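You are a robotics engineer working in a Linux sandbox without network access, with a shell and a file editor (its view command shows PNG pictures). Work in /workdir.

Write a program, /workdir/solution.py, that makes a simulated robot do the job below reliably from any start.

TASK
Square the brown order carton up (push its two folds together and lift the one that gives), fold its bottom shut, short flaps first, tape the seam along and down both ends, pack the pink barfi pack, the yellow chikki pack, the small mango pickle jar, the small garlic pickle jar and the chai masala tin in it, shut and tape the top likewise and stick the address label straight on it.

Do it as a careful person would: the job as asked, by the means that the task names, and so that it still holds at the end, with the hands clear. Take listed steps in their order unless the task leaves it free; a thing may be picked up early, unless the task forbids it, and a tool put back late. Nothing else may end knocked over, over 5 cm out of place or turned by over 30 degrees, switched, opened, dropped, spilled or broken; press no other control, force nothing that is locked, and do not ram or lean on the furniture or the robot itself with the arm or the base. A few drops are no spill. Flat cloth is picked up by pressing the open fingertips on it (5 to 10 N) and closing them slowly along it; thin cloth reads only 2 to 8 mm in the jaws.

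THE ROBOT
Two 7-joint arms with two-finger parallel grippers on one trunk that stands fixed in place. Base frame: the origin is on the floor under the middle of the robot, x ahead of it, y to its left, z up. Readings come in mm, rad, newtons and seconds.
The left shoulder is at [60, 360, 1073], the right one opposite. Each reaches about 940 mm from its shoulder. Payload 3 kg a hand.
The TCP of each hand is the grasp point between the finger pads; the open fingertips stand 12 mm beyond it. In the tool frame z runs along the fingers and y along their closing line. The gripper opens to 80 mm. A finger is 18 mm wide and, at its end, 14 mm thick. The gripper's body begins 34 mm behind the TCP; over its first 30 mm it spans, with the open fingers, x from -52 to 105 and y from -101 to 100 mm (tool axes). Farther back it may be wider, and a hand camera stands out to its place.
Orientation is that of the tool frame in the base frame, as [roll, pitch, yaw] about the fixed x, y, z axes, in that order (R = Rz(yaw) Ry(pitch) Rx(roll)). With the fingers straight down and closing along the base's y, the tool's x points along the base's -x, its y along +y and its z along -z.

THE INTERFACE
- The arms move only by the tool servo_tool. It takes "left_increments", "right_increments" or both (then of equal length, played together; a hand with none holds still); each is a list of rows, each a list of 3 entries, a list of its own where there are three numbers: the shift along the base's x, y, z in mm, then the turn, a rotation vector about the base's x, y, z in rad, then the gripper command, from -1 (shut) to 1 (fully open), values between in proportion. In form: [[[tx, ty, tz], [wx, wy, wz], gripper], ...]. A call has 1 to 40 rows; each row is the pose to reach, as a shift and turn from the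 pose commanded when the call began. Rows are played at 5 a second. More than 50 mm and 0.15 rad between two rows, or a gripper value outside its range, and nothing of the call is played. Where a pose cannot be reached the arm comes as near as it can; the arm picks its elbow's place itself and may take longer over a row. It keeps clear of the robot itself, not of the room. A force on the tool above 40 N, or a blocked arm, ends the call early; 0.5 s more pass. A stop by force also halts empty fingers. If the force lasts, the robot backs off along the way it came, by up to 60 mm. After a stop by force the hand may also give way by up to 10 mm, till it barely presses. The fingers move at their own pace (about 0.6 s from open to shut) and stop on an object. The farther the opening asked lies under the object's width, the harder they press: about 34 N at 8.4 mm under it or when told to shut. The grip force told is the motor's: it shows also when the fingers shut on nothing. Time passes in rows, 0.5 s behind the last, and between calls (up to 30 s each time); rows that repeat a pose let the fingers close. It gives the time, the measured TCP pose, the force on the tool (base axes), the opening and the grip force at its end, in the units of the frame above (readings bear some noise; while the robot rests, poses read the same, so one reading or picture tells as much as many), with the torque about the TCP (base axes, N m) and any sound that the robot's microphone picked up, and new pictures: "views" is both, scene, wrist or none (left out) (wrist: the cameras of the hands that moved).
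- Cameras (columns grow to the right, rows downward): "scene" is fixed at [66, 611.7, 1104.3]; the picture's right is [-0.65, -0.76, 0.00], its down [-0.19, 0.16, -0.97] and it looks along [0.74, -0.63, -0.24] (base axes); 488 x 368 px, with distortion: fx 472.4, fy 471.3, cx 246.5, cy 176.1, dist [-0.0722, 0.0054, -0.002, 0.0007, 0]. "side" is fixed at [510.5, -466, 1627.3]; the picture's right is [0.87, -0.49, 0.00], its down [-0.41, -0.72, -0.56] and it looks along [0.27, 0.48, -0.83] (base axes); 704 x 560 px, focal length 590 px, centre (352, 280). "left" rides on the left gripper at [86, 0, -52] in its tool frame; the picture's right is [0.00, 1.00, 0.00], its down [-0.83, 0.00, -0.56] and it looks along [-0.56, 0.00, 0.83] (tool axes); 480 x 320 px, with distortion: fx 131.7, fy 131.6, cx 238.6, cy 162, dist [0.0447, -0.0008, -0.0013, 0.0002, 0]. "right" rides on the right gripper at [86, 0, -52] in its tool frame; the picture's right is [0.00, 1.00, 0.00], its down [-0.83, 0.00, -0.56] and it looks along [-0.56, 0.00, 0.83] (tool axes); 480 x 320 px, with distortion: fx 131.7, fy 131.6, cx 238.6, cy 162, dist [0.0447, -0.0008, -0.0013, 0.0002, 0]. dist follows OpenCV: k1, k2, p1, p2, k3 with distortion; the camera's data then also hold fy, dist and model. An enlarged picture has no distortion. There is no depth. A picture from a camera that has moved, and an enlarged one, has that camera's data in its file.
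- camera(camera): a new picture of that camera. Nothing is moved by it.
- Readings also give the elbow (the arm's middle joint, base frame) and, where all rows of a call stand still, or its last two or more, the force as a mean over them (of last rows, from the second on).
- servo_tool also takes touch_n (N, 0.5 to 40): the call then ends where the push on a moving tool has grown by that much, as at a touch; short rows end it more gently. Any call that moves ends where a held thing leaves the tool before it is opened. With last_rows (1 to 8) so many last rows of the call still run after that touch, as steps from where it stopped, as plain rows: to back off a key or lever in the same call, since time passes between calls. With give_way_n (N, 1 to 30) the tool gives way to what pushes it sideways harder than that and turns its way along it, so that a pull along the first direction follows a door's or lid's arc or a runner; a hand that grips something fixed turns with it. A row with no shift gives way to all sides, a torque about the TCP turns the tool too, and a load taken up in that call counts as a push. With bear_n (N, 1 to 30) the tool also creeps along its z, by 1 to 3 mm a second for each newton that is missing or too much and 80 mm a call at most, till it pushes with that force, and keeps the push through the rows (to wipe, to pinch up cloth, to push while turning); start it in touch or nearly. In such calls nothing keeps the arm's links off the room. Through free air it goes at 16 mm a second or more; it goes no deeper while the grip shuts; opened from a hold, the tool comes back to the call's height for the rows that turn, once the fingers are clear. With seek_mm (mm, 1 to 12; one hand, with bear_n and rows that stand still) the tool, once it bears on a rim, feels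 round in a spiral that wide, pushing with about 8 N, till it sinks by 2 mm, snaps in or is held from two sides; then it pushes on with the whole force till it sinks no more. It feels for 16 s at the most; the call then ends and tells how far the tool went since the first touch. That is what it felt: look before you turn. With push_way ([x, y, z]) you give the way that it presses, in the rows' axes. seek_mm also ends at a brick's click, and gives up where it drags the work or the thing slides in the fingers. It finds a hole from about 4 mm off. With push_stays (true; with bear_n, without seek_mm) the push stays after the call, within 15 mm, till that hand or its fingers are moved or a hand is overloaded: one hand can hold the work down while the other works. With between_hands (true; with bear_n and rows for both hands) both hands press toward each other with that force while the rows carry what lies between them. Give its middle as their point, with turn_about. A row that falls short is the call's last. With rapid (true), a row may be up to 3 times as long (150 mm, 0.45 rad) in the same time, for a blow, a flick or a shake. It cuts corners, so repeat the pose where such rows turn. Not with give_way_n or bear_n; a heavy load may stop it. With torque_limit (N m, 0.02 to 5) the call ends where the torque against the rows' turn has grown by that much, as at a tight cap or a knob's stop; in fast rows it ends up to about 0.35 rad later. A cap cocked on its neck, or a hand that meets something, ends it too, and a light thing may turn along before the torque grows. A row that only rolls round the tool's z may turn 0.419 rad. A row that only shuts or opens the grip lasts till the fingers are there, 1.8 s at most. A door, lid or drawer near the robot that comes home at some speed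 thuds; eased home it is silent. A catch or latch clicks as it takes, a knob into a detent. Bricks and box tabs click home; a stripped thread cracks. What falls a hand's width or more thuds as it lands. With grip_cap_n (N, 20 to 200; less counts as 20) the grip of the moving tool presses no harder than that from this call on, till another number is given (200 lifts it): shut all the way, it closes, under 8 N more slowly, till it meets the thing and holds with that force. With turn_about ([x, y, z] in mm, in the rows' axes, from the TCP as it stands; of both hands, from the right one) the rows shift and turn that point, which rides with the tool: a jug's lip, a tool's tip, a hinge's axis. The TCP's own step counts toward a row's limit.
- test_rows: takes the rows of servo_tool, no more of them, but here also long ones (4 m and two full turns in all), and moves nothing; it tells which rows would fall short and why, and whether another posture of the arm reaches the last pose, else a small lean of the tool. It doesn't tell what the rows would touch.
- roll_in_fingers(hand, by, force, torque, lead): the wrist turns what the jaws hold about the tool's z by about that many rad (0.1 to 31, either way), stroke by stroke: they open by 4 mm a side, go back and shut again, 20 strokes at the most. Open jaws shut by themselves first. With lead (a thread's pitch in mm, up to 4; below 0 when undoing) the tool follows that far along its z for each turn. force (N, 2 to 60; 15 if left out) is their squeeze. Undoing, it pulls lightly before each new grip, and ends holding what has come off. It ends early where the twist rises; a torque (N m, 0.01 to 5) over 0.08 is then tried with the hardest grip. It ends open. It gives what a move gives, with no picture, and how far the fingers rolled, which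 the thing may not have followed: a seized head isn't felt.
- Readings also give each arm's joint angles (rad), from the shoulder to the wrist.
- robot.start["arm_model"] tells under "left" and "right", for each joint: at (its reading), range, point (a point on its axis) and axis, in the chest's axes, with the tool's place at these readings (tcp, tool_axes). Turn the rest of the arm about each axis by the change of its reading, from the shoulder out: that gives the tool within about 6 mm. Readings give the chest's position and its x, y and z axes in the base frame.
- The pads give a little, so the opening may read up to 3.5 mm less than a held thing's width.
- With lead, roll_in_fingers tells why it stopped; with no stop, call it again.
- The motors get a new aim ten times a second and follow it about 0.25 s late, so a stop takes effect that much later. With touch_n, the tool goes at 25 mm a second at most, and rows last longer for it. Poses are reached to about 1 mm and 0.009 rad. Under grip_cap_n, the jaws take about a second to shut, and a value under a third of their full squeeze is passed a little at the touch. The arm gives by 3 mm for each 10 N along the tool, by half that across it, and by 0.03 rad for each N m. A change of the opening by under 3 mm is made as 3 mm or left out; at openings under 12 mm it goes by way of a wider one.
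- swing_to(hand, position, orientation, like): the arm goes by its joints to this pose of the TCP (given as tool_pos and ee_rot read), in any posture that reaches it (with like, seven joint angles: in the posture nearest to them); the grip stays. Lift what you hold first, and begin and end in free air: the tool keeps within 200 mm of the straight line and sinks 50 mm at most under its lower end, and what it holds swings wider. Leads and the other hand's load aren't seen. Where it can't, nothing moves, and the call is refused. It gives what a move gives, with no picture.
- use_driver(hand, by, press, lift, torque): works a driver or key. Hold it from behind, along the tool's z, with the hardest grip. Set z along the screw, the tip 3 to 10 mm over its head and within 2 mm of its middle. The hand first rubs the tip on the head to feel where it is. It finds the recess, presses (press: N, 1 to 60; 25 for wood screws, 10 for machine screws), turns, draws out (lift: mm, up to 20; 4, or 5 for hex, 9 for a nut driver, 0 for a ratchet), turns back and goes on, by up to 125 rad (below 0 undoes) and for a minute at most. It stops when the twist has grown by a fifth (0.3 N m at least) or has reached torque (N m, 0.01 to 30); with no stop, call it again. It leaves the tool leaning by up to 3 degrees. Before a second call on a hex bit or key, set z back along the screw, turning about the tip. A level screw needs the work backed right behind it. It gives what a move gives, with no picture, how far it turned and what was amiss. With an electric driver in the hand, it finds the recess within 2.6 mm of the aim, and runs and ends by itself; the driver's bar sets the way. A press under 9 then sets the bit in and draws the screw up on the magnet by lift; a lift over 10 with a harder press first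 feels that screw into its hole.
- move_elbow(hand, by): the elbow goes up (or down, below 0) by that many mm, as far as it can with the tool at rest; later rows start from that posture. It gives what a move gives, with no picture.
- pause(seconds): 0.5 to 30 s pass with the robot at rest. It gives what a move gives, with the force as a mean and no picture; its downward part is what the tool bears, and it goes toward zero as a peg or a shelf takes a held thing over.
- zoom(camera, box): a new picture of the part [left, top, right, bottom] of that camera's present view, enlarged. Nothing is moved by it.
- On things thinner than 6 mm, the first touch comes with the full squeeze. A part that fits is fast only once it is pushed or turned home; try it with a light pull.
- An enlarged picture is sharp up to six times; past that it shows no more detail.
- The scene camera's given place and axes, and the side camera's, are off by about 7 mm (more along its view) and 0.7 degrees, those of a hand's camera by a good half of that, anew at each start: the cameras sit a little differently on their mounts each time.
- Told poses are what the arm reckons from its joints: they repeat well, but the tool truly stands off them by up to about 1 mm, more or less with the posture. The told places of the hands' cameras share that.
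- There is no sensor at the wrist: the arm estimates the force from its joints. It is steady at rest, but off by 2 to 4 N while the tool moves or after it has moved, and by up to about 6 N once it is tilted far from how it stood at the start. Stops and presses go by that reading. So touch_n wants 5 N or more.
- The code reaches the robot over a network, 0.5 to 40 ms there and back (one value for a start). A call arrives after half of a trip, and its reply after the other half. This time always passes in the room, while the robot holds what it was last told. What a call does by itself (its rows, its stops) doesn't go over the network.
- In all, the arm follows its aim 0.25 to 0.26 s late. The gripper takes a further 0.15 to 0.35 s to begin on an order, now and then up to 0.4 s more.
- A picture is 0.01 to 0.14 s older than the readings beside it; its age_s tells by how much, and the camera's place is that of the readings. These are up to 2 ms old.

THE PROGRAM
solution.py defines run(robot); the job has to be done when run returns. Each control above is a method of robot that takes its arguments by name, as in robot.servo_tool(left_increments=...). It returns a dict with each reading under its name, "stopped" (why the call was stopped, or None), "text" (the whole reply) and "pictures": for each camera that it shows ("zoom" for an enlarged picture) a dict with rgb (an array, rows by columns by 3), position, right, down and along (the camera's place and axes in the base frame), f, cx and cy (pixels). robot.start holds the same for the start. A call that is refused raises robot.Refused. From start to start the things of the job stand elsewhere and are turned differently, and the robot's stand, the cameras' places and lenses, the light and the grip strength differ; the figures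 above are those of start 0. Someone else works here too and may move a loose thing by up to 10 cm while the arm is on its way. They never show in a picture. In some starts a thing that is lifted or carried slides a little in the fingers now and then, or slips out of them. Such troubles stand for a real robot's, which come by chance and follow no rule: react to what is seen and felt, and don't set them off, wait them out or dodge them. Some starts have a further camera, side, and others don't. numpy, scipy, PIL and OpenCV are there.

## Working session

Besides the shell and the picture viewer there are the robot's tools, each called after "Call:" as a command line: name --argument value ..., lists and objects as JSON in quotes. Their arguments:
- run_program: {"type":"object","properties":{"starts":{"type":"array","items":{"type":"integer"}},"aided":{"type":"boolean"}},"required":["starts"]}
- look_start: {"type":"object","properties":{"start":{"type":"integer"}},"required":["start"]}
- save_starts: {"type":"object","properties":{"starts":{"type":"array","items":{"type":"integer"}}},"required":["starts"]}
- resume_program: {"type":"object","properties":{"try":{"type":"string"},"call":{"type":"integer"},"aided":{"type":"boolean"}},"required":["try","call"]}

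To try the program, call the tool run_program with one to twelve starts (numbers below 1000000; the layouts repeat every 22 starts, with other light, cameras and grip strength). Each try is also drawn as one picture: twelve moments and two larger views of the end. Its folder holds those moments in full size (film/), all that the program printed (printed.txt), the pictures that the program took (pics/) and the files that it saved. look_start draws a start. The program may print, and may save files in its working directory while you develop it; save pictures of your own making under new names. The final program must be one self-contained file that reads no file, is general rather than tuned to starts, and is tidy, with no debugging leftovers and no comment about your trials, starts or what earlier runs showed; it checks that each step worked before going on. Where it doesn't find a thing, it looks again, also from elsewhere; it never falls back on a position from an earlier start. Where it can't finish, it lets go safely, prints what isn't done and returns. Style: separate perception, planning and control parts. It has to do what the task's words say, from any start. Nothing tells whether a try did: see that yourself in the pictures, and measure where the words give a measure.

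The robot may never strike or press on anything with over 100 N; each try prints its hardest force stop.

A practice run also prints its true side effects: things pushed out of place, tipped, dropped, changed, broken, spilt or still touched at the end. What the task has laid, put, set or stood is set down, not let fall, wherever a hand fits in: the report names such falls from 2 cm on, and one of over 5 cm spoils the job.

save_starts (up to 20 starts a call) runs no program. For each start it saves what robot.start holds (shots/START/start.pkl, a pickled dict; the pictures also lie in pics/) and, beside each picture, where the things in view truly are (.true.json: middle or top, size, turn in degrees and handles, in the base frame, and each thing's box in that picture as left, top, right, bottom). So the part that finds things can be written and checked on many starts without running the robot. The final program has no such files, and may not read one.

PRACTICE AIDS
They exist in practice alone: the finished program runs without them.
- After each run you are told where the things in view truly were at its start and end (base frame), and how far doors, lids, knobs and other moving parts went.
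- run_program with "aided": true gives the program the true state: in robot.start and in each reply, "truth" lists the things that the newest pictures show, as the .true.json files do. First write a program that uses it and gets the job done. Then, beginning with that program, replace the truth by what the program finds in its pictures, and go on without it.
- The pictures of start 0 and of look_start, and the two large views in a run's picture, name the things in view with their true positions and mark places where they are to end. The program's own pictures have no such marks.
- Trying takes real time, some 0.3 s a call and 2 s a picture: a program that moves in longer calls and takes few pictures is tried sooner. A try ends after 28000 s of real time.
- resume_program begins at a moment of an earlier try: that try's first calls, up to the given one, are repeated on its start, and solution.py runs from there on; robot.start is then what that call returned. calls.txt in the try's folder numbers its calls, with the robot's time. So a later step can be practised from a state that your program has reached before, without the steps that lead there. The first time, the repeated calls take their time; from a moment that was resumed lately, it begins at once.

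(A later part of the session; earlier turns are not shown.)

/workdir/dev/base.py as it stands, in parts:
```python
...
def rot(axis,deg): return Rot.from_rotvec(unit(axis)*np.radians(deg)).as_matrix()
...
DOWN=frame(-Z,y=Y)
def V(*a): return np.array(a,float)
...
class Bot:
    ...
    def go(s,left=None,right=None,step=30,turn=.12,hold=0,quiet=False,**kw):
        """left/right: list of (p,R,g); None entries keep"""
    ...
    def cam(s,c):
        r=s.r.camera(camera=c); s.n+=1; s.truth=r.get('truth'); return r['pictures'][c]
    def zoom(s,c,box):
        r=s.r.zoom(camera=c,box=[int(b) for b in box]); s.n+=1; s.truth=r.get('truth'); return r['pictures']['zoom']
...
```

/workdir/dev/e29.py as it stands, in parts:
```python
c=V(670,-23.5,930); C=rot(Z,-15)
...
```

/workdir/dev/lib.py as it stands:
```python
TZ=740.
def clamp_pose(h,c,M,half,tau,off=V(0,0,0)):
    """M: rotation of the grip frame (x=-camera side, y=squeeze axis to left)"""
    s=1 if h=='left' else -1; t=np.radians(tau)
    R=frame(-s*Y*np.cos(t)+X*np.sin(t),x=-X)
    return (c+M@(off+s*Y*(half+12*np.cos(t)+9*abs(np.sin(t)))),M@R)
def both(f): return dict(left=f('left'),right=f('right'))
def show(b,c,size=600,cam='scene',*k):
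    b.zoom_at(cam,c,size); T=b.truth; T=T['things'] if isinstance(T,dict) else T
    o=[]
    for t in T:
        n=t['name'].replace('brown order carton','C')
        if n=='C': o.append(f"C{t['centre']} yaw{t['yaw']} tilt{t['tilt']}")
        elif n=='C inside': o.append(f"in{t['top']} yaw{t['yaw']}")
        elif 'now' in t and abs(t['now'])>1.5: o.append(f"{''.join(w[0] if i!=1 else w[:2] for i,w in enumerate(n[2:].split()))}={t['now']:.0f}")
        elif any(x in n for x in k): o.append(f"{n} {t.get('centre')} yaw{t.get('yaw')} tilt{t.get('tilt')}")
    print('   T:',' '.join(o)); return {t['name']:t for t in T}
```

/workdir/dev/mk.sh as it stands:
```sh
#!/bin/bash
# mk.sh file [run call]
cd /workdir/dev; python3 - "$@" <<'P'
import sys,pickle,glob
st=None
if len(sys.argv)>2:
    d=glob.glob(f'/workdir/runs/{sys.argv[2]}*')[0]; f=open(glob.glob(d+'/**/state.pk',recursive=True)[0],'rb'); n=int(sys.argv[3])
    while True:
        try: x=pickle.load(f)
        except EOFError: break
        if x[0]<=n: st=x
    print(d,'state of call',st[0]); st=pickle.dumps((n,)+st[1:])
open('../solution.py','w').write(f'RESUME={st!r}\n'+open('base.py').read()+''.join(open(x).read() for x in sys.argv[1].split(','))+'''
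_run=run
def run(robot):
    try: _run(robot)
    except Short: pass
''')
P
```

View /tmp/a.png

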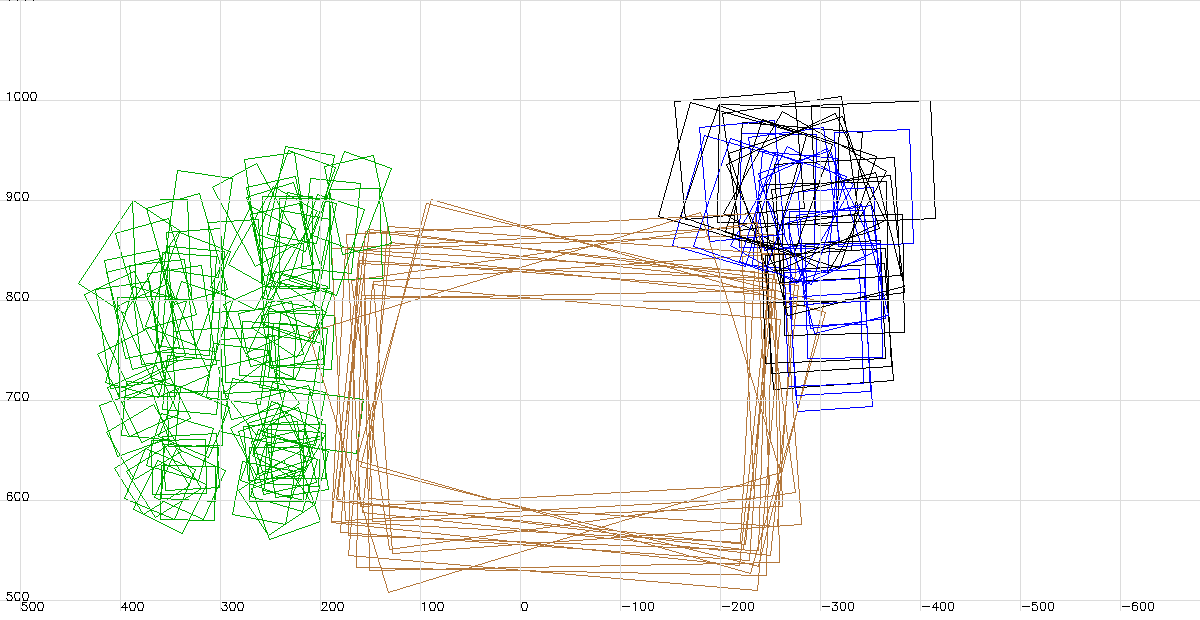

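```bash
cd /workdir; awk '/^def run\(robot\):/{c++} c>=2' runs/040_start0/solution.py | head -32; cat runs/040_start0/printed.txt | cut -c1-170 | head -30; cat dev/e21.py; cat runs/052_start0/printed.txt | cut -c1-200; cat runs/053_start0/printed.txt | cut -c1-220
```

```text
def run(robot):
    try: _run(robot)
    except Short: pass
#70 t=186 l [ 710.2   61.6 1021.6] e[ 0.1 -0.1  8.1] a0.3 F[ 1.1 -1.  -0.1] w0.0 stopped in row 8 (left hand): the force on the tool changed by as much as was asked; the 
L 86.10000000000002
#71 t=189 l [ 709.4   33.9 1018.8] e[-0.2  0.9  3.6] a0.2 F[-0.8  2.4  4.5] w0.0  
   T: C[595.0, -59.0, 876.0] yaw-91.0 tilt90 in[682.0, -61.0, 921.0] yaw-91.0 lbof=15 lwa=88 bwa=92 rwa=88
#73 t=192 l [707.8 -15.2 984.3] e[-1.  -1.3  3.1] a0.1 F[ 0.5 -1.6  4.7] w0.0  
   T: C[596.0, -59.0, 876.0] yaw-92.0 tilt90 in[683.0, -62.0, 921.0] yaw-92.0 lbof=56 lwa=88 bwa=92 rwa=88
#75 t=195 l [708.3 -21.8 940.3] e[-0.4 -0.1  1.3] a0.2 F[ 0.9 -2.2  2.2] w0.0  
   T: C[598.0, -53.0, 876.0] yaw-91.0 tilt90 in[685.0, -54.0, 921.0] yaw-91.0 lbof=88 bwa=92 lwa=88 rwa=88
#77 t=197 l [708.9 -16.3 914.3] e[0.2 1.7 0.9] a0.3 F[0.2 1.  2.2] w0.0  
   T: C[598.0, -51.0, 876.0] yaw-90.0 tilt90 in[685.0, -52.0, 921.0] yaw-90.0 lbof=108 bwa=92 lwa=88 rwa=88
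   T: C[598.0, -49.0, 876.0] yaw-90.0 tilt90 in[685.0, -50.0, 921.0] yaw-90.0 lbof=56 lwa=88 rwa=88 bwa=92
#82 t=206 r [ 705.8 -180.6 1021.2] e[-0.1  1.1  7.7] a0.2 F[-1.  -1.5 -0.6] w0.0 stopped in row 8 (right hand): the force on the tool changed by as much as was asked; the
L 85.70000000000005
#83 t=209 r [ 706.  -154.3 1017.7] e[-0.4 -1.4  2.5] a0.3 F[-1.1 -3.1  4.4] w0.0  
   T: C[598.0, -43.0, 876.0] yaw-90.0 tilt90 in[685.0, -44.0, 921.0] yaw-90.0 rbof=15 rwa=88 lbof=55 bwa=92 lwa=88
#85 t=212 r [ 706.8 -105.   983.7] e[-0.4  1.   2.5] a0.3 F[ 1.3 -0.1  3.4] w0.0  
   T: C[597.0, -44.0, 877.0] yaw-90.0 tilt90 in[683.0, -45.0, 922.0] yaw-90.0 rbof=56 rwa=88 bwa=92 lbof=55 lwa=88
#87 t=215 r [706.2 -98.5 939.2] e[-1.1 -0.3  0.2] a0.3 F[ 0.1 -1.4  0.7] w0.0  
   T: C[595.0, -53.0, 876.0] yaw-90.0 tilt90 in[682.0, -53.0, 921.0] yaw-90.0 rbof=88 bwa=92 rwa=88 lbof=55
#89 t=217 r [ 707.  -103.3  907.1] e[-0.3 -1.3  1.7] a0.3 F[ 0.9 -3.6  3.8] w0.0  
   T: C[596.0, -52.0, 876.0] yaw-90.0 tilt90 in[683.0, -52.0, 921.0] yaw-90.0 rbof=116 bwa=92 rwa=88 lbof=79
   T: C[595.0, -57.0, 876.0] yaw-90.0 tilt90 in[682.0, -57.0, 921.0] yaw-90.0 lbof=56 rbof=70 rwa=88 lwa=88 bwa=92
def run(robot):
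    b=Bot(robot); C=rot(Z,-22); c0=V(688,-75,0); c1=V(680,-70,0); a0=270; g=V(0,0,38); half=88.5
    K=np.array([(x,0,z) for x in(-123.5,123.5) for z in(-53.5,136.5)])
    def pose(h,k,hf,up):
        M=rot(Y,a0+90*k); c=c0+(c1-c0)*k; c=V(c[0],c[1],TZ+up-(K@M.T)[:,2].min())
        return clamp_pose(h,c+C@M@g,C@rot(Y,90*k),hf,0)+(0,)
    b.go(**both(lambda h:[pose(h,0,half+35,70)]),hold=2)
    b.go(**both(lambda h:[pose(h,0,half+15,0)]),step=15); print(b.last['left_joint angles'],b.last['right_joint angles'])
    b.go(**both(lambda h:[pose(h,0,half+15,0)]),hold=4)
    for d in(2,-2,-6.5): b.go(**both(lambda h:[pose(h,0,half+d,0)]),step=3,hold=2)
    for ks in([0,.1,.2],[.3,.4,.5],[.6],[.7],[.8],[.9,1]):
        b.go(**both(lambda h:[pose(h,k,half-6.5,12) for k in ks]),step=12,turn=.09,hold=1)
        if b.last['stopped']: break
    show(b,V(*c1[:2],850))
#180 t=423 l [703.7  65.  919.3] e[  0.2   0.1 -14.2] a0.3 F[ 4.3 -1.5 -4.3] w40.0 r [ 603.  -187.1  929.9] e[ 1.  -0.7 -3.6] a0.5 F[ 0.3  0.4 -1.5] w39.8  
#181 t=424 l [696.3  46.9 849.3] e[  0.3   0.6 -14.2] a0.3 F[ 3.6  0.3 -5.8] w40.0 r [ 609.9 -168.6  860. ] e[ 0.4 -0.7 -3.5] a0.5 F[-0.6 -0.1 -2.6] w39.8  
[-0.07, 1.241, 0.37, 1.124, 1.096, 1.581, -0.714] [-0.956, 1.059, 1.007, 2.182, 1.485, 0.742, -1.382]
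#182 t=426 l [696.4  47.  849. ] e[  0.4   0.7 -14.5] a0.3 F[ 4.2  0.6 -6.4] w40.0 r [ 610.  -168.6  860.1] e[ 0.5 -0.7 -3.4] a0.5 F[-0.6 -0.3 -2.7] w39.8  
#183 t=428 l [691.1  34.7 848.5] e[ -0.1   0.4 -15. ] a0.3 F[ 4.8 -0.4 -5. ] w40.0 r [ 614.4 -157.   860.1] e[ 0.  -1.2 -3.4] a0.5 F[-1.  -0.5 -2.3] w39.8  
#184 t=429 l [691.   33.1 848.5] e[  1.3   2.5 -15. ] a0.2 F[ 6.5  2.4 -5.6] w40.0 r [ 616.2 -154.5  860.1] e[ 0.3 -2.4 -3.4] a0.6 F[-1.9 -4.5 -1.7] w40.0  
#185 t=430 l [691.4  33.4 848.5] e[  3.4   7.  -15. ] a0.1 F[ 9.1 10.3 -5.3] w40.0 r [ 617.5 -154.6  860.2] e[-0.1 -6.7 -3.3] a0.6 F[ -5.9 -12.    0.7] w40.0  
#186 t=432 l [690.8  34.  881.8] e[  2.7   7.3 -15.9] a0.2 F[ 7.3 11.1 -4.9] w39.8 r [ 618.1 -154.3  893. ] e[ 0.4 -6.7 -4.7] a0.4 F[ -3.9 -13.6  -1.3] w40.0  
#187 t=434 l [697.8  32.  888.7] e[  3.5   7.3 -15.3] a0.3 F[ 6.9 10.9 -5.2] w40.0 r [ 624.7 -156.8  899.3] e[ 0.8 -7.2 -4.7] a0.7 F[ -3.2 -12.   -2.8] w40.0  
#188 t=435 l [700.4  31.5 882.6] e[  2.7   8.  -16. ] a0.1 F[ 7.5 11.7 -5.2] w40.0 r [ 627.8 -157.5  894.6] e[ 0.5 -6.7 -4. ] a0.7 F[ -2.9 -11.7  -1.6] w40.0  
#189 t=436 l [704.6  29.9 874.7] e[  3.    7.8 -14.9] a0.3 F[ 6.7 10.1 -6.2] w40.2 r [ 632.8 -159.9  885.3] e[ 1.6 -7.7 -4.3] a0.9 F[ -4.2 -13.2  -2.7] w40.0  
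#190 t=438 l [708.5  28.1 861.5] e[  2.6   7.5 -15.7] a0.4 F[ 6.2 12.7 -5.4] w40.5 r [ 636.7 -161.6  873. ] e[ 1.2 -7.8 -4.2] a1.1 F[ -3.3 -13.3  -0.4] w40.0  
#191 t=439 l [717.2  24.3 831.9] e[  2.    7.1 -11.6] a0.3 F[ 4.7 11.4  2.1] w40.7 r [ 646.2 -166.1  839.3] e[ 1.4 -8.9 -4.2] a1.1 F[ -3.5 -15.7  -1.1] w40.5  
   T: C[655.0, -157.0, 800.0] yaw157.0 tilt93 bwa=90 fbof=90 bbof=90 rbof=90 rwa=90 lbof=90
#193 t=442 l [691.8  52.9 832.6] e[  1.5   7.1 -13.9] a0.5 F[ 2.7 10.6 -1.4] w40.5 r [ 644.1 -143.5  831.7] e[ 2.4 -7.7 -3.3] a1.1 F[ -1.7 -12.9  -1.1] w40.5  
    [('brown order ', [-3.0, -85.0, 53.0], 163.0, 90)]
   T: C[650.0, -131.0, 793.0] yaw163.0 tilt90 in[675.0, -48.0, 748.0] yaw163.0 bwa=90 rwa=90 bbof=90 rbof=90
#200 t=457 l [819.8 322.5 769.9] e[-0.2 -0.5 -0.1] a0.4 F[-0.2 -1.5 -0.9] w55.0  
#202 t=467 l [684.2 -80.9 792.1] e[-0.2 -0.4  0.1] a0.3 F[-0.5 -0.3 -2.5] w55.0  
#203 t=468 l [684.5 -80.4 777.4] e[0.1 0.1 0.4] a0.3 F[ 0.6  0.  -2.7] w55.0  
#207 t=478 l [640.4 -68.5 778.7] e[ 0.4  0.1 -0.3] a0.2 F[ 2.3 -1.   0.5] w0.0  
#208 t=480 l [684.2 -80.7 776.7] e[-0.2 -0.2 -0.3] a0.4 F[ 0.  -0.9 -1.3] w0.0  
#209 t=483 l [684.2 -80.9 776.8] e[-0.2 -0.4 -0.2] a0.3 F[-0.3 -0.7 -1.7] w63.9  
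    [('brown order ', [23.0, -85.0, 52.0], 163.0, 90), ('pink barfi p', [85.0, -27.0, 25.0], -105.0, 0)]
```

```bash
cd /workdir/dev; cat > s1.py <<'E'
def run(robot):
    b=Bot(robot); t0=time.time()
    Y_=lambda a:rot(Z,a)@DOWN
    def snap(*hs):
        for h in hs: b.cam(h)
    b.go(left=(V(600,280,1060),Y_(0)),right=(V(600,-60,1030),Y_(0)),step=45,turn=.145,quiet=True); snap('left','right')
    b.go(left=(V(690,300,1060),Y_(-90)),right=(V(700,-60,960),Y_(170)),step=45,turn=.145,quiet=True); snap('left','right')
    b.go(left=(V(680,120,1000),Y_(-90)),right=(V(690,-230,1000),Y_(90)),step=45,turn=.145,quiet=True); snap('left','right')
    b.go(left=(V(700,-20,960),Y_(-180)),right=(V(650,-400,1050),Y_(0)),step=45,turn=.145,quiet=True); snap('left','right')
    b.zoom('right',[120,20,360,180])
    b.go(left=(V(600,0,1030),Y_(0)),right=(V(760,-330,980),Y_(0)),step=45,turn=.145,quiet=True); snap('left','right')
    print(b.last['left_joint angles'],b.last['right_joint angles'],time.time()-t0)
E
./mk.sh lib.py,p1.py,s1.py
```

```text
(no output)
```

Call:
run_program --starts '[2,5,9,13,16]' --aided true

```text
start 2: the program ran to its end; ended at 16 s after 16 calls; force stops 0; side effects: none; picture: runs/062_start2/film.png
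truly, at the start (base frame, mm): brown order carton middle [708.0, 62.0, 742.0], turned -93.0 degrees; pink barfi pack middle [826.0, 364.0, 758.0], turned 16.0 degrees; brown order carton inside top [663.0, 65.0, 828.0], turned -93.0 degrees; yellow chikki pack middle [858.0, 217.0, 755.0], turned -12.0 degrees; small mango pickle jar middle [622.0, 236.0, 761.0], turned -106.0 degrees; small garlic pickle jar middle [623.0, 368.0, 761.0], turned -58.0 degrees; chai masala tin middle [757.0, 238.0, 761.0], turned -115.0 degrees; address label middle [748.0, -311.0, 815.0], turned -86.0 degrees; brown order carton right wall middle [697.0, -143.0, 745.0], turned to 2.0 degrees (shut 90.0, open 0.0); brown order carton back wall middle [699.0, -107.0, 752.0], turned to 178.0 degrees (shut 90.0, open 0.0); brown order carton right bottom flap middle [607.0, -138.0, 745.0], turned to -0.0 degrees (shut 90.0, open 0.0); brown order carton back bottom flap middle [605.0, -103.0, 752.0], turned to 0.0 degrees (shut 90.0, open 0.0); label feeder middle [774.0, -309.0, 777.0], turned -86.0 degrees; brown order carton back top flap middle [793.0, -112.0, 752.0], turned to 0.0 degrees (shut 90.0, open 0.0); brown order carton left bottom flap middle [620.0, 102.0, 749.0], turned to 0.0 degrees (shut 90.0, open 0.0); brown order carton front bottom flap middle [614.0, 67.0, 742.0], turned to 0.0 degrees (shut 90.0, open 0.0)
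truly, at the end (base frame, mm): brown order carton middle [708.0, 62.0, 742.0], turned -93.0 degrees; pink barfi pack middle [826.0, 364.0, 758.0], turned 16.0 degrees; brown order carton inside top [663.0, 65.0, 828.0], turned -93.0 degrees; yellow chikki pack middle [858.0, 217.0, 755.0], turned -12.0 degrees; small mango pickle jar middle [622.0, 236.0, 761.0], turned -106.0 degrees; small garlic pickle jar middle [623.0, 368.0, 761.0], turned -58.0 degrees; chai masala tin middle [757.0, 238.0, 761.0], turned -115.0 degrees; address label middle [748.0, -311.0, 815.0], turned -86.0 degrees; label feeder middle [774.0, -309.0, 777.0], turned -86.0 degrees; red tape gun middle [766.0, -464.0, 769.0], turned -3.0 degrees; brown order carton front bottom flap middle [614.0, 67.0, 742.0], turned to 0.0 degrees (shut 90.0, open 0.0); brown order carton back bottom flap middle [605.0, -103.0, 752.0], turned to 0.0 degrees (shut 90.0, open 0.0); brown order carton left bottom flap middle [620.0, 102.0, 749.0], turned to 0.0 degrees (shut 90.0, open 0.0); brown order carton right wall middle [697.0, -143.0, 745.0], turned to 2.0 degrees (shut 90.0, open 0.0); brown order carton back wall middle [699.0, -107.0, 752.0], turned to 178.0 degrees (shut 90.0, open 0.0); brown order carton right bottom flap middle [607.0, -138.0, 745.0], turned to -0.0 degrees (shut 90.0, open 0.0)
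truly, parts that move: brown order carton right wall turns from 90 (shut) to 0 (open) degrees: 2 at the start, 2 to 2 on the way, 2 at the end; brown order carton back wall turns from 90 (shut) to 0 (open) degrees: 178 at the start, 178 to 178 on the way, 178 at the end; brown order carton right bottom flap turns from 90 (shut) to 0 (open) degrees: -0 at the start, -0 to -0 on the way, -0 at the end; brown order carton back bottom flap turns from 90 (shut) to 0 (open) degrees: 0 at the start, 0 to 0 on the way, 0 at the end; brown order carton back top flap turns from 90 (shut) to 0 (open) degrees: 0 at the start, 0 to 0 on the way, 0 at the end; brown order carton left bottom flap turns from 90 (shut) to 0 (open) degrees: 0 at the start, 0 to 0 on the way, 0 at the end; brown order carton front bottom flap turns from 90 (shut) to 0 (open) degrees: 0 at the start, 0 to 0 on the way, 0 at the end; brown order carton left wall turns from 90 (shut) to 0 (open) degrees: 2 at the start, 2 to 2 on the way, 2 at the end
[0.539, 0.339, 0.058, 1.719, -0.024, 1.082, 0.607] [-0.012, 0.555, 0.068, 1.515, -0.04, 1.073, 0.066] 11.585039377212524

start 5: the program ran to its end; ended at 18 s after 16 calls; force stops 0; side effects: none; picture: runs/062_start5/film.png
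truly, at the start (base frame, mm): brown order carton middle [722.0, 62.0, 742.0], turned -87.0 degrees; pink barfi pack middle [788.0, 357.0, 758.0], turned 7.0 degrees; brown order carton inside top [678.0, 60.0, 828.0], turned -87.0 degrees; yellow chikki pack middle [899.0, 223.0, 755.0], turned -20.0 degrees; small mango pickle jar middle [659.0, 239.0, 761.0], turned -73.0 degrees; small garlic pickle jar middle [633.0, 341.0, 761.0], turned -88.0 degrees; chai masala tin middle [750.0, 252.0, 761.0], turned -93.0 degrees; address label middle [911.0, -274.0, 815.0], turned -82.0 degrees; brown order carton back bottom flap middle [637.0, -113.0, 752.0], turned to 0.0 degrees (shut 90.0, open 0.0); brown order carton right bottom flap middle [642.0, -147.0, 745.0], turned to -0.0 degrees (shut 90.0, open 0.0); brown order carton back wall middle [730.0, -108.0, 752.0], turned to 178.0 degrees (shut 90.0, open 0.0); brown order carton right wall middle [732.0, -143.0, 745.0], turned to 2.0 degrees (shut 90.0, open 0.0); brown order carton front bottom flap middle [628.0, 57.0, 742.0], turned to 0.0 degrees (shut 90.0, open 0.0); brown order carton left bottom flap middle [630.0, 92.0, 749.0], turned to 0.0 degrees (shut 90.0, open 0.0); brown order carton back top flap middle [824.0, -103.0, 752.0], turned to 0.0 degrees (shut 90.0, open 0.0); brown order carton right top flap middle [822.0, -139.0, 745.0], turned to -0.0 degrees (shut 90.0, open 0.0)
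truly, at the end (base frame, mm): brown order carton middle [722.0, 62.0, 742.0], turned -87.0 degrees; pink barfi pack middle [788.0, 357.0, 758.0], turned 7.0 degrees; brown order carton inside top [678.0, 60.0, 828.0], turned -87.0 degrees; yellow chikki pack middle [899.0, 223.0, 755.0], turned -20.0 degrees; small mango pickle jar middle [659.0, 239.0, 761.0], turned -73.0 degrees; small garlic pickle jar middle [633.0, 341.0, 761.0], turned -88.0 degrees; chai masala tin middle [750.0, 252.0, 761.0], turned -93.0 degrees; address label middle [911.0, -274.0, 815.0], turned -82.0 degrees; red tape gun middle [726.0, -470.0, 769.0], turned 10.0 degrees; label feeder middle [937.0, -271.0, 777.0], turned -82.0 degrees; brown order carton front bottom flap middle [628.0, 57.0, 742.0], turned to 0.0 degrees (shut 90.0, open 0.0); brown order carton left bottom flap middle [630.0, 92.0, 749.0], turned to 0.0 degrees (shut 90.0, open 0.0); brown order carton back bottom flap middle [637.0, -113.0, 752.0], turned to 0.0 degrees (shut 90.0, open 0.0); brown order carton right wall middle [732.0, -143.0, 745.0], turned to 2.0 degrees (shut 90.0, open 0.0); brown order carton right top flap middle [822.0, -139.0, 745.0], turned to -0.0 degrees (shut 90.0, open 0.0); brown order carton back wall middle [730.0, -108.0, 752.0], turned to 178.0 degrees (shut 90.0, open 0.0)
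truly, parts that move: brown order carton back bottom flap turns from 90 (shut) to 0 (open) degrees: 0 at the start, 0 to 0 on the way, 0 at the end; brown order carton right bottom flap turns from 90 (shut) to 0 (open) degrees: -0 at the start, -0 to -0 on the way, -0 at the end; brown order carton back wall turns from 90 (shut) to 0 (open) degrees: 178 at the start, 178 to 178 on the way, 178 at the end; brown order carton right wall turns from 90 (shut) to 0 (open) degrees: 2 at the start, 2 to 2 on the way, 2 at the end; brown order carton front bottom flap turns from 90 (shut) to 0 (open) degrees: 0 at the start, 0 to 0 on the way, 0 at the end; brown order carton left bottom flap turns from 90 (shut) to 0 (open) degrees: 0 at the start, 0 to 0 on the way, 0 at the end; brown order carton back top flap turns from 90 (shut) to 0 (open) degrees: 0 at the start, 0 to 0 on the way, 0 at the end; brown order carton right top flap turns from 90 (shut) to 0 (open) degrees: -0 at the start, -0 to -0 on the way, -0 at the end
[0.506, 0.339, 0.093, 1.723, -0.033, 1.079, 0.613] [0.014, 0.555, 0.037, 1.517, -0.023, 1.07, 0.052] 13.66736125946045

start 9: the program ran to its end; ended at 17 s after 16 calls; force stops 0; side effects: none; picture: runs/062_start9/film.png
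truly, at the start (base frame, mm): brown order carton middle [729.0, 22.0, 742.0], turned -94.0 degrees; pink barfi pack middle [781.0, 338.0, 758.0], turned 9.0 degrees; brown order carton inside top [684.0, 25.0, 828.0], turned -94.0 degrees; yellow chikki pack middle [899.0, 244.0, 755.0], turned 8.0 degrees; small mango pickle jar middle [649.0, 222.0, 761.0], turned -90.0 degrees; small garlic pickle jar middle [638.0, 329.0, 761.0], turned -87.0 degrees; chai masala tin middle [780.0, 231.0, 761.0], turned -123.0 degrees; address label middle [919.0, -222.0, 815.0], turned -85.0 degrees; brown order carton back bottom flap middle [622.0, -140.0, 752.0], turned to 0.0 degrees (shut 90.0, open 0.0); brown order carton right bottom flap middle [623.0, -176.0, 745.0], turned to -0.0 degrees (shut 90.0, open 0.0); brown order carton back wall middle [716.0, -147.0, 752.0], turned to 178.0 degrees (shut 90.0, open 0.0); brown order carton right wall middle [713.0, -183.0, 745.0], turned to 2.0 degrees (shut 90.0, open 0.0); brown order carton back top flap middle [809.0, -154.0, 752.0], turned to 0.0 degrees (shut 90.0, open 0.0); brown order carton right top flap middle [803.0, -189.0, 745.0], turned to -0.0 degrees (shut 90.0, open 0.0); brown order carton front bottom flap middle [635.0, 29.0, 742.0], turned to 0.0 degrees (shut 90.0, open 0.0); brown order carton left bottom flap middle [642.0, 64.0, 749.0], turned to 0.0 degrees (shut 90.0, open 0.0)
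truly, at the end (base frame, mm): brown order carton middle [729.0, 22.0, 742.0], turned -94.0 degrees; pink barfi pack middle [781.0, 338.0, 758.0], turned 9.0 degrees; brown order carton inside top [684.0, 25.0, 828.0], turned -94.0 degrees; yellow chikki pack middle [899.0, 244.0, 755.0], turned 8.0 degrees; small mango pickle jar middle [649.0, 222.0, 761.0], turned -90.0 degrees; small garlic pickle jar middle [638.0, 329.0, 761.0], turned -87.0 degrees; chai masala tin middle [780.0, 231.0, 761.0], turned -123.0 degrees; address label middle [919.0, -222.0, 815.0], turned -85.0 degrees; red tape gun middle [753.0, -379.0, 769.0], turned 6.0 degrees; brown order carton right top flap middle [803.0, -189.0, 745.0], turned to -0.0 degrees (shut 90.0, open 0.0); brown order carton right wall middle [713.0, -183.0, 745.0], turned to 2.0 degrees (shut 90.0, open 0.0); brown order carton left bottom flap middle [642.0, 64.0, 749.0], turned to 0.0 degrees (shut 90.0, open 0.0); brown order carton front bottom flap middle [635.0, 29.0, 742.0], turned to 0.0 degrees (shut 90.0, open 0.0); brown order carton back top flap middle [809.0, -154.0, 752.0], turned to 0.0 degrees (shut 90.0, open 0.0); brown order carton back wall middle [716.0, -147.0, 752.0], turned to 178.0 degrees (shut 90.0, open 0.0); label feeder middle [945.0, -220.0, 777.0], turned -85.0 degrees
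truly, parts that move: brown order carton back bottom flap turns from 90 (shut) to 0 (open) degrees: 0 at the start, 0 to 0 on the way, 0 at the end; brown order carton right bottom flap turns from 90 (shut) to 0 (open) degrees: -0 at the start, -0 to -0 on the way, -0 at the end; brown order carton back wall turns from 90 (shut) to 0 (open) degrees: 178 at the start, 178 to 178 on the way, 178 at the end; brown order carton right wall turns from 90 (shut) to 0 (open) degrees: 2 at the start, 2 to 2 on the way, 2 at the end; brown order carton back top flap turns from 90 (shut) to 0 (open) degrees: 0 at the start, 0 to 0 on the way, 0 at the end; brown order carton right top flap turns from 90 (shut) to 0 (open) degrees: -0 at the start, -0 to -0 on the way, -0 at the end; brown order carton front bottom flap turns from 90 (shut) to 0 (open) degrees: 0 at the start, 0 to 0 on the way, 0 at the end; brown order carton left bottom flap turns from 90 (shut) to 0 (open) degrees: 0 at the start, 0 to 0 on the way, 0 at the end
[0.539, 0.337, 0.056, 1.721, -0.021, 1.08, 0.606] [-0.002, 0.555, 0.056, 1.513, -0.033, 1.077, 0.063] 12.032778024673462

start 13: the program crashed; ended at 0 s after 1 calls; force stops 0; side effects: none; picture: runs/062_start13/film.png
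truly, at the start (base frame, mm): brown order carton middle [710.0, 24.0, 742.0], turned -96.0 degrees; pink barfi pack middle [753.0, 374.0, 758.0], turned 1.0 degrees; brown order carton inside top [666.0, 28.0, 828.0], turned -96.0 degrees; yellow chikki pack middle [834.0, 284.0, 755.0], turned 3.0 degrees; small mango pickle jar middle [595.0, 234.0, 761.0], turned -70.0 degrees; small garlic pickle jar middle [627.0, 330.0, 761.0], turned -93.0 degrees; chai masala tin middle [681.0, 231.0, 761.0], turned -75.0 degrees; address label middle [884.0, -297.0, 815.0], turned -65.0 degrees; brown order carton back bottom flap middle [600.0, -136.0, 752.0], turned to 0.0 degrees (shut 90.0, open 0.0); brown order carton back wall middle [693.0, -145.0, 752.0], turned to 178.0 degrees (shut 90.0, open 0.0); brown order carton back top flap middle [787.0, -154.0, 752.0], turned to 0.0 degrees (shut 90.0, open 0.0); brown order carton front bottom flap middle [617.0, 33.0, 742.0], turned to 0.0 degrees (shut 90.0, open 0.0); brown order carton left bottom flap middle [624.0, 68.0, 749.0], turned to 0.0 degrees (shut 90.0, open 0.0); brown order carton left wall middle [714.0, 59.0, 749.0], turned to 2.0 degrees (shut 90.0, open 0.0); brown order carton front top flap middle [804.0, 15.0, 742.0], turned to 0.0 degrees (shut 90.0, open 0.0); brown order carton left top flap middle [803.0, 50.0, 749.0], turned to 0.0 degrees (shut 90.0, open 0.0)
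truly, at the end (base frame, mm): brown order carton middle [710.0, 24.0, 742.0], turned -96.0 degrees; pink barfi pack middle [753.0, 374.0, 758.0], turned 1.0 degrees; brown order carton inside top [666.0, 28.0, 828.0], turned -96.0 degrees; yellow chikki pack middle [834.0, 284.0, 755.0], turned 3.0 degrees; small mango pickle jar middle [595.0, 234.0, 761.0], turned -70.0 degrees; small garlic pickle jar middle [627.0, 330.0, 761.0], turned -93.0 degrees; chai masala tin middle [681.0, 231.0, 761.0], turned -75.0 degrees; address label middle [884.0, -297.0, 815.0], turned -65.0 degrees; brown order carton back bottom flap middle [600.0, -136.0, 752.0], turned to 0.0 degrees (shut 90.0, open 0.0); brown order carton back wall middle [693.0, -145.0, 752.0], turned to 178.0 degrees (shut 90.0, open 0.0); brown order carton back top flap middle [787.0, -154.0, 752.0], turned to 0.0 degrees (shut 90.0, open 0.0); brown order carton front bottom flap middle [617.0, 33.0, 742.0], turned to 0.0 degrees (shut 90.0, open 0.0); brown order carton left bottom flap middle [624.0, 68.0, 749.0], turned to 0.0 degrees (shut 90.0, open 0.0); brown order carton left wall middle [714.0, 59.0, 749.0], turned to 2.0 degrees (shut 90.0, open 0.0); brown order carton front top flap middle [804.0, 15.0, 742.0], turned to 0.0 degrees (shut 90.0, open 0.0); brown order carton left top flap middle [803.0, 50.0, 749.0], turned to 0.0 degrees (shut 90.0, open 0.0)
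truly, parts that move: brown order carton back bottom flap turns from 90 (shut) to 0 (open) degrees: 0 at the start, 0 to 0 on the way, 0 at the end; brown order carton back wall turns from 90 (shut) to 0 (open) degrees: 178 at the start, 178 to 178 on the way, 178 at the end; brown order carton back top flap turns from 90 (shut) to 0 (open) degrees: 0 at the start, 0 to 0 on the way, 0 at the end; brown order carton front bottom flap turns from 90 (shut) to 0 (open) degrees: 0 at the start, 0 to 0 on the way, 0 at the end; brown order carton left bottom flap turns from 90 (shut) to 0 (open) degrees: 0 at the start, 0 to 0 on the way, 0 at the end; brown order carton left wall turns from 90 (shut) to 0 (open) degrees: 2 at the start, 2 to 2 on the way, 2 at the end; brown order carton front top flap turns from 90 (shut) to 0 (open) degrees: 0 at the start, 0 to 0 on the way, 0 at the end; brown order carton left top flap turns from 90 (shut) to 0 (open) degrees: 0 at the start, 0 to 0 on the way, 0 at the end
Traceback (most recent call last):
  File "solution.py", line 196, in run
    try: _run(robot)
         ~~~~^^^^^^^
  File "solution.py", line 186, in run
    b.go(left=(V(600,280,1060),Y_(0)),right=(V(600,-60,1030),Y_(0)),step=45,turn=.145,quiet=True); snap('left','right')
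    ~~~~^^^^^^^^^^^^^^^^^^^^^^^^^^^^^^^^^^^^^^^^^^^^^^^^^^^^^^^^^^^^^^^^^^^^^^^^^^^^^^^^^^^^^^^^^
  File "solution.py", line 66, in go
    s.last=s.r.servo_tool(**args,**kw); s.n+=1
           ~~~~~~~~~~~~~~^^^^^^^^^^^^^
Refused: 1.005 is not a number from -1 to 1

start 16: the program ran to its end; ended at 16 s after 16 calls; force stops 0; side effects: none; picture: runs/062_start16/film.png
truly, at the start (base frame, mm): brown order carton middle [673.0, 57.0, 742.0], turned -73.0 degrees; pink barfi pack middle [772.0, 389.0, 758.0], turned 25.0 degrees; brown order carton inside top [630.0, 44.0, 828.0], turned -73.0 degrees; yellow chikki pack middle [855.0, 193.0, 755.0], turned -18.0 degrees; small mango pickle jar middle [607.0, 256.0, 761.0], turned -101.0 degrees; small garlic pickle jar middle [658.0, 376.0, 761.0], turned -59.0 degrees; chai masala tin middle [702.0, 258.0, 761.0], turned -53.0 degrees; address label middle [763.0, -310.0, 815.0], turned -87.0 degrees; brown order carton back bottom flap middle [633.0, -133.0, 752.0], turned to 0.0 degrees (shut 90.0, open 0.0); brown order carton back wall middle [723.0, -106.0, 752.0], turned to 178.0 degrees (shut 90.0, open 0.0); brown order carton right bottom flap middle [647.0, -166.0, 745.0], turned to -0.0 degrees (shut 90.0, open 0.0); brown order carton right wall middle [733.0, -140.0, 745.0], turned to 2.0 degrees (shut 90.0, open 0.0); label feeder middle [789.0, -309.0, 777.0], turned -87.0 degrees; brown order carton back top flap middle [812.0, -78.0, 752.0], turned to 0.0 degrees (shut 90.0, open 0.0); brown order carton front bottom flap middle [583.0, 29.0, 742.0], turned to 0.0 degrees (shut 90.0, open 0.0); brown order carton left bottom flap middle [576.0, 64.0, 749.0], turned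 to 0.0 degrees (shut 90.0, open 0.0)
truly, at the end (base frame, mm): pink barfi pack middle [772.0, 389.0, 758.0], turned 25.0 degrees; brown order carton inside top [630.0, 44.0, 828.0], turned -73.0 degrees; yellow chikki pack middle [855.0, 193.0, 755.0], turned -18.0 degrees; small mango pickle jar middle [607.0, 256.0, 761.0], turned -101.0 degrees; small garlic pickle jar middle [658.0, 376.0, 761.0], turned -59.0 degrees; chai masala tin middle [702.0, 258.0, 761.0], turned -53.0 degrees; address label middle [763.0, -310.0, 815.0], turned -87.0 degrees; label feeder middle [789.0, -309.0, 777.0], turned -87.0 degrees; red tape gun middle [820.0, -485.0, 769.0], turned 17.0 degrees; brown order carton left bottom flap middle [576.0, 64.0, 749.0], turned to 0.0 degrees (shut 90.0, open 0.0); brown order carton front bottom flap middle [583.0, 29.0, 742.0], turned to 0.0 degrees (shut 90.0, open 0.0); brown order carton left wall middle [662.0, 90.0, 749.0], turned to 2.0 degrees (shut 90.0, open 0.0); brown order carton right wall middle [733.0, -140.0, 745.0], turned to 2.0 degrees (shut 90.0, open 0.0); brown order carton right bottom flap middle [647.0, -166.0, 745.0], turned to -0.0 degrees (shut 90.0, open 0.0); brown order carton back bottom flap middle [633.0, -133.0, 752.0], turned to 0.0 degrees (shut 90.0, open 0.0); brown order carton back wall middle [723.0, -106.0, 752.0], turned to 178.0 degrees (shut 90.0, open 0.0)
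truly, parts that move: brown order carton back bottom flap turns from 90 (shut) to 0 (open) degrees: 0 at the start, 0 to 0 on the way, 0 at the end; brown order carton back wall turns from 90 (shut) to 0 (open) degrees: 178 at the start, 178 to 178 on the way, 178 at the end; brown order carton right bottom flap turns from 90 (shut) to 0 (open) degrees: -0 at the start, -0 to -0 on the way, -0 at the end; brown order carton right wall turns from 90 (shut) to 0 (open) degrees: 2 at the start, 2 to 2 on the way, 2 at the end; brown order carton back top flap turns from 90 (shut) to 0 (open) degrees: 0 at the start, 0 to 0 on the way, 0 at the end; brown order carton front bottom flap turns from 90 (shut) to 0 (open) degrees: 0 at the start, 0 to 0 on the way, 0 at the end; brown order carton left bottom flap turns from 90 (shut) to 0 (open) degrees: 0 at the start, 0 to 0 on the way, 0 at the end; brown order carton left wall turns from 90 (shut) to 0 (open) degrees: 2 at the start, 2 to 2 on the way, 2 at the end
[0.541, 0.339, 0.051, 1.719, -0.017, 1.08, 0.597] [-0.014, 0.553, 0.072, 1.518, -0.042, 1.072, 0.066] 11.130995035171509
```

```bash
cd /workdir; ls runs | tail -5; ls runs/062*/pics; python3 dev/mont.py 062 4 400
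```

```text
062_start13
062_start16
062_start2
062_start5
062_start9
runs/062_start13/pics:
000_left.json
000_left.png
000_right.json
000_right.png
000_scene.json
000_scene.png
000_side.json
000_side.png

runs/062_start16/pics:
000_left.json
000_left.png
000_right.json
000_right.png
000_scene.json
000_scene.png
000_side.json
000_side.png
002_left.json
002_left.png
003_right.json
003_right.png
006_left.json
006_left.png
007_right.json
007_right.png
009_left.json
009_left.png
010_right.json
010_right.png
013_left.json
013_left.png
014_right.json
014_right.png
015_zoom.json
015_zoom.png
017_left.json
017_left.png
018_right.json
018_right.png

runs/062_start2/pics:
000_left.json
000_left.png
000_right.json
000_right.png
000_scene.json
000_scene.png
000_side.json
000_side.png
002_left.json
002_left.png
003_right.json
003_right.png
006_left.json
006_left.png
007_right.json
007_right.png
009_left.json
009_left.png
010_right.json
010_right.png
013_left.json
013_left.png
014_right.json
014_right.png
015_zoom.json
015_zoom.png
017_left.json
017_left.png
018_right.json
018_right.png

runs/062_start5/pics:
000_left.json
000_left.png
000_right.json
000_right.png
000_scene.json
000_scene.png
000_side.json
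000_side.png
002_left.json
002_left.png
003_right.json
003_right.png
006_left.json
006_left.png
007_right.json
007_right.png
009_left.json
009_left.png
010_right.json
010_right.png
013_left.json
013_left.png
014_right.json
014_right.png
015_zoom.json
015_zoom.png
018_left.json
018_left.png
019_right.json
019_right.png

runs/062_start9/pics:
000_left.json
000_left.png
000_right.json
000_right.png
000_scene.json
000_scene.png
000_side.json
000_side.png
002_left.json
002_left.png
003_right.json
003_right.png
006_left.json
006_left.png
007_right.json
007_right.png
009_left.json
009_left.png
010_right.json
010_right.png
013_left.json
013_left.png
014_right.json
014_right.png
015_zoom.json
015_zoom.png
017_left.json
017_left.png
019_right.json
019_right.png
/workdir/runs/062_start9 11
```

View /tmp/a.png

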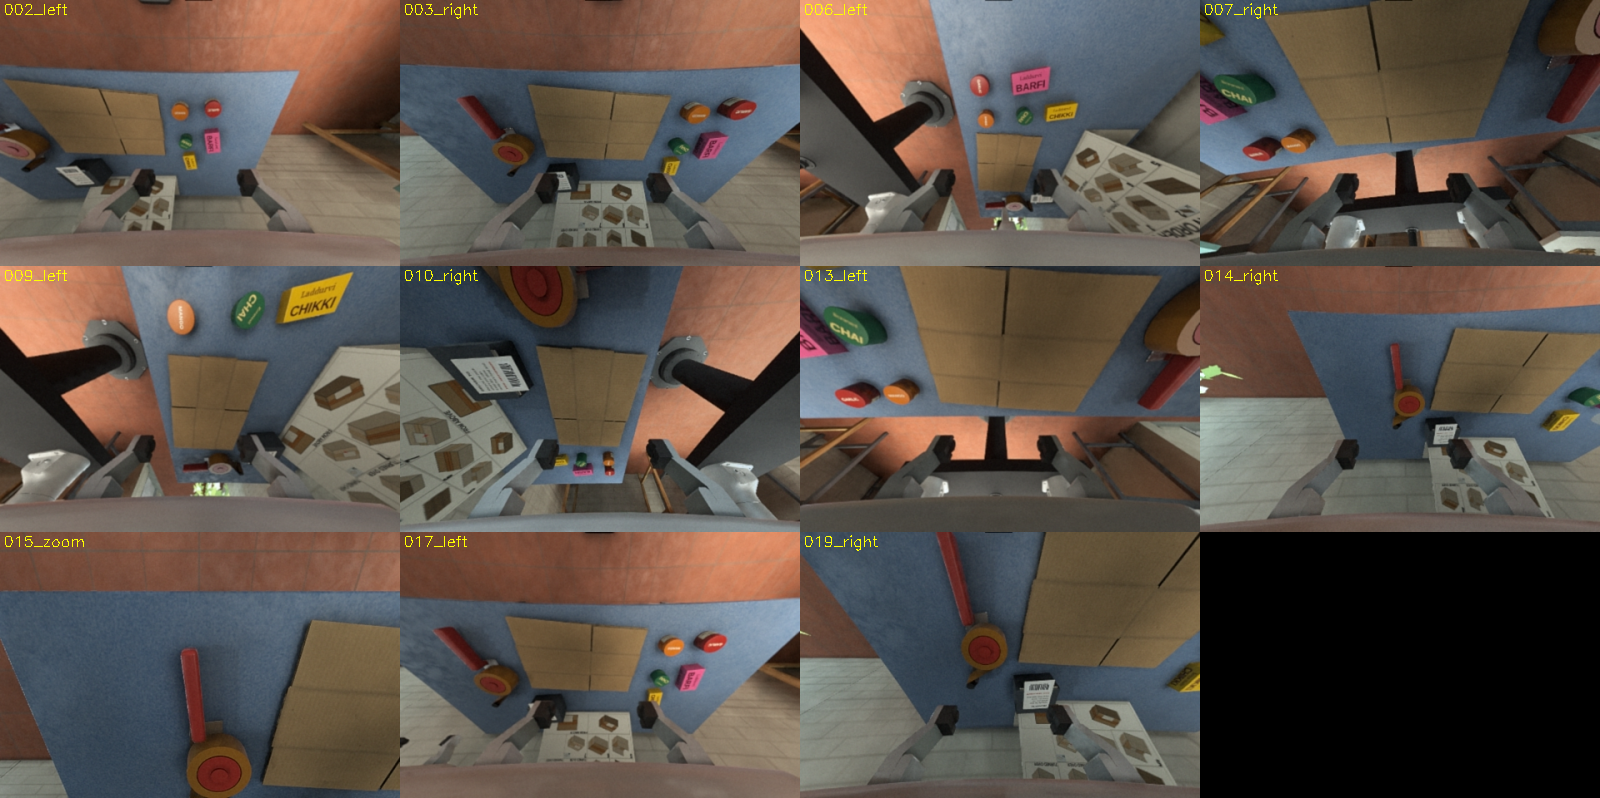

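```bash
cd /workdir/dev; cat > data.py <<'E'
import json,glob,cv2,numpy as np,os,re
def load(f):
    p=json.load(open(f[:-4]+'.json')); p={k:(np.array(v,float) if isinstance(v,list) else v) for k,v in p.items()}
    p['rgb']=cv2.imread(f)[:,:,::-1].copy(); return p
def truth(s):
    T={}
    for f in glob.glob(f'/workdir/shots/{s%22}/pics/*.true.json'):
        for t in json.load(open(f))['things']: T[t['name']]=t
    return T
def proj(p,P):
    d=np.atleast_2d(P)-p['position']; z=d@p['along']; x=d@p['right']/z; y=d@p['down']/z
    k=p.get('dist',np.zeros(5)); r=x*x+y*y; s=1+k[0]*r+k[1]*r*r
    return np.c_[p['cx']+p['f']*(x*s+2*k[2]*x*y+k[3]*(r+2*x*x)),p['cy']+p.get('fy',p['f'])*(y*s+k[2]*(r+2*y*y)+2*k[3]*x*y)],z
E
cat > col.py <<'E'
from data import *
pics=[(s,f) for s in range(20) for f in glob.glob(f'/workdir/shots/{s}/pics/*.png') if 'left' in f or 'right' in f]
pics+=[(int(re.search(r'start(\d+)',f)[1]),f) for f in glob.glob('/workdir/runs/062*/pics/0[01][1-9]_[lr]*.png')]
col=dict(table=(255,0,0),carton=(60,120,170),floor=(0,0,0),mango=(0,140,255),garlic=(0,0,220),chai=(0,160,0),barfi=(200,0,255),chikki=(0,220,220),label=(150,150,150))
im=np.full((700,1400,3),255,np.uint8); S={k:[] for k in col}
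for s,f in pics:
    T=truth(s); p=load(f); g=np.random.default_rng(0)
    if 'brown order carton' not in T: continue
    def samp(c,r,z):
        P=np.c_[np.array(c[:2])+g.uniform(-r,r,(60,2)),np.full(60,z)]; uv,d=proj(p,P); ok=(d>0)&(uv[:,0]>40)&(uv[:,0]<440)&(uv[:,1]>0)&(uv[:,1]<195)
        if ok.sum()<50: return None
        return np.median(p['rgb'][uv[ok,1].astype(int),uv[ok,0].astype(int)],0)
    L=np.log(cv2.GaussianBlur(p['rgb'].astype(np.float32),(0,0),1)[:200]+4); m=L[...,2]-L[...,0]>.15
    if m.sum()<1500: continue
    tb=np.median(L[m],0); c=T['brown order carton']['centre']
    o=dict(table=np.exp(tb)-4,carton=samp((c[0],c[1]-60),60,750),floor=samp((250,0),80,0))
    for n,t in T.items():
        for k in col:
            if k in n and k!='carton' and 'centre' in t and 'feeder' not in n: o[k]=samp(t['centre'],15,t['foot_top_z'][1])
    for k,v in o.items():
        if v is None: continue
        l=np.log(v+4); S[k].append(np.r_[v,l-tb])
        for j,q in enumerate((l,l-tb+np.log([70,90,120]))):
            cv2.circle(im,(int(700*j+250+(q[0]-q[1])*250),int(200-(q[2]-q[1])*200)),2,col[k],-1)
for j in(0,700):
    for a in np.arange(-1,2,.5): cv2.line(im,(int(j+250+a*250),0),(int(j+250+a*250),700),(220,220,220)); cv2.putText(im,str(a),(int(j+250+a*250),12),0,.4,0)
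for b in np.arange(-2.5,1,.5): cv2.line(im,(0,int(200-b*200)),(1400,int(200-b*200)),(220,220,220)); cv2.putText(im,str(b),(0,int(200-b*200)),0,.4,0)
cv2.imwrite('/tmp/a.png',im)
np.set_printoptions(precision=2,suppress=True)
for k,v in S.items(): v=np.array(v); print(k,len(v),np.median(v,0),np.percentile(v[:,4],[2,98]))
E
python3 col.py
```

```text
table 69 [ 88.04 103.31 121.72   0.     0.     0.  ] [0. 0.]
carton 57 [137.   109.    74.     0.4    0.05  -0.47] [-0.19  0.35]
floor 35 [111.    84.5   66.5    0.15  -0.31  -0.67] [-0.55  0.21]
mango 56 [204.   115.75  51.25   0.79   0.13  -0.8 ] [-0.14  0.43]
garlic 39 [175.    61.    52.     0.61  -0.48  -0.78] [-0.8  -0.04]
chai 46 [ 82.   113.    73.25  -0.02   0.11  -0.44] [-0.19  0.48]
barfi 28 [185.5   82.5  117.25   0.71  -0.23  -0.05] [-0.39  0.07]
chikki 20 [184.25 143.25  32.     0.74   0.34  -1.23] [0.18 0.57]
label 12 [176.   177.25 165.     0.73   0.56   0.35] [0.5  0.66]
```

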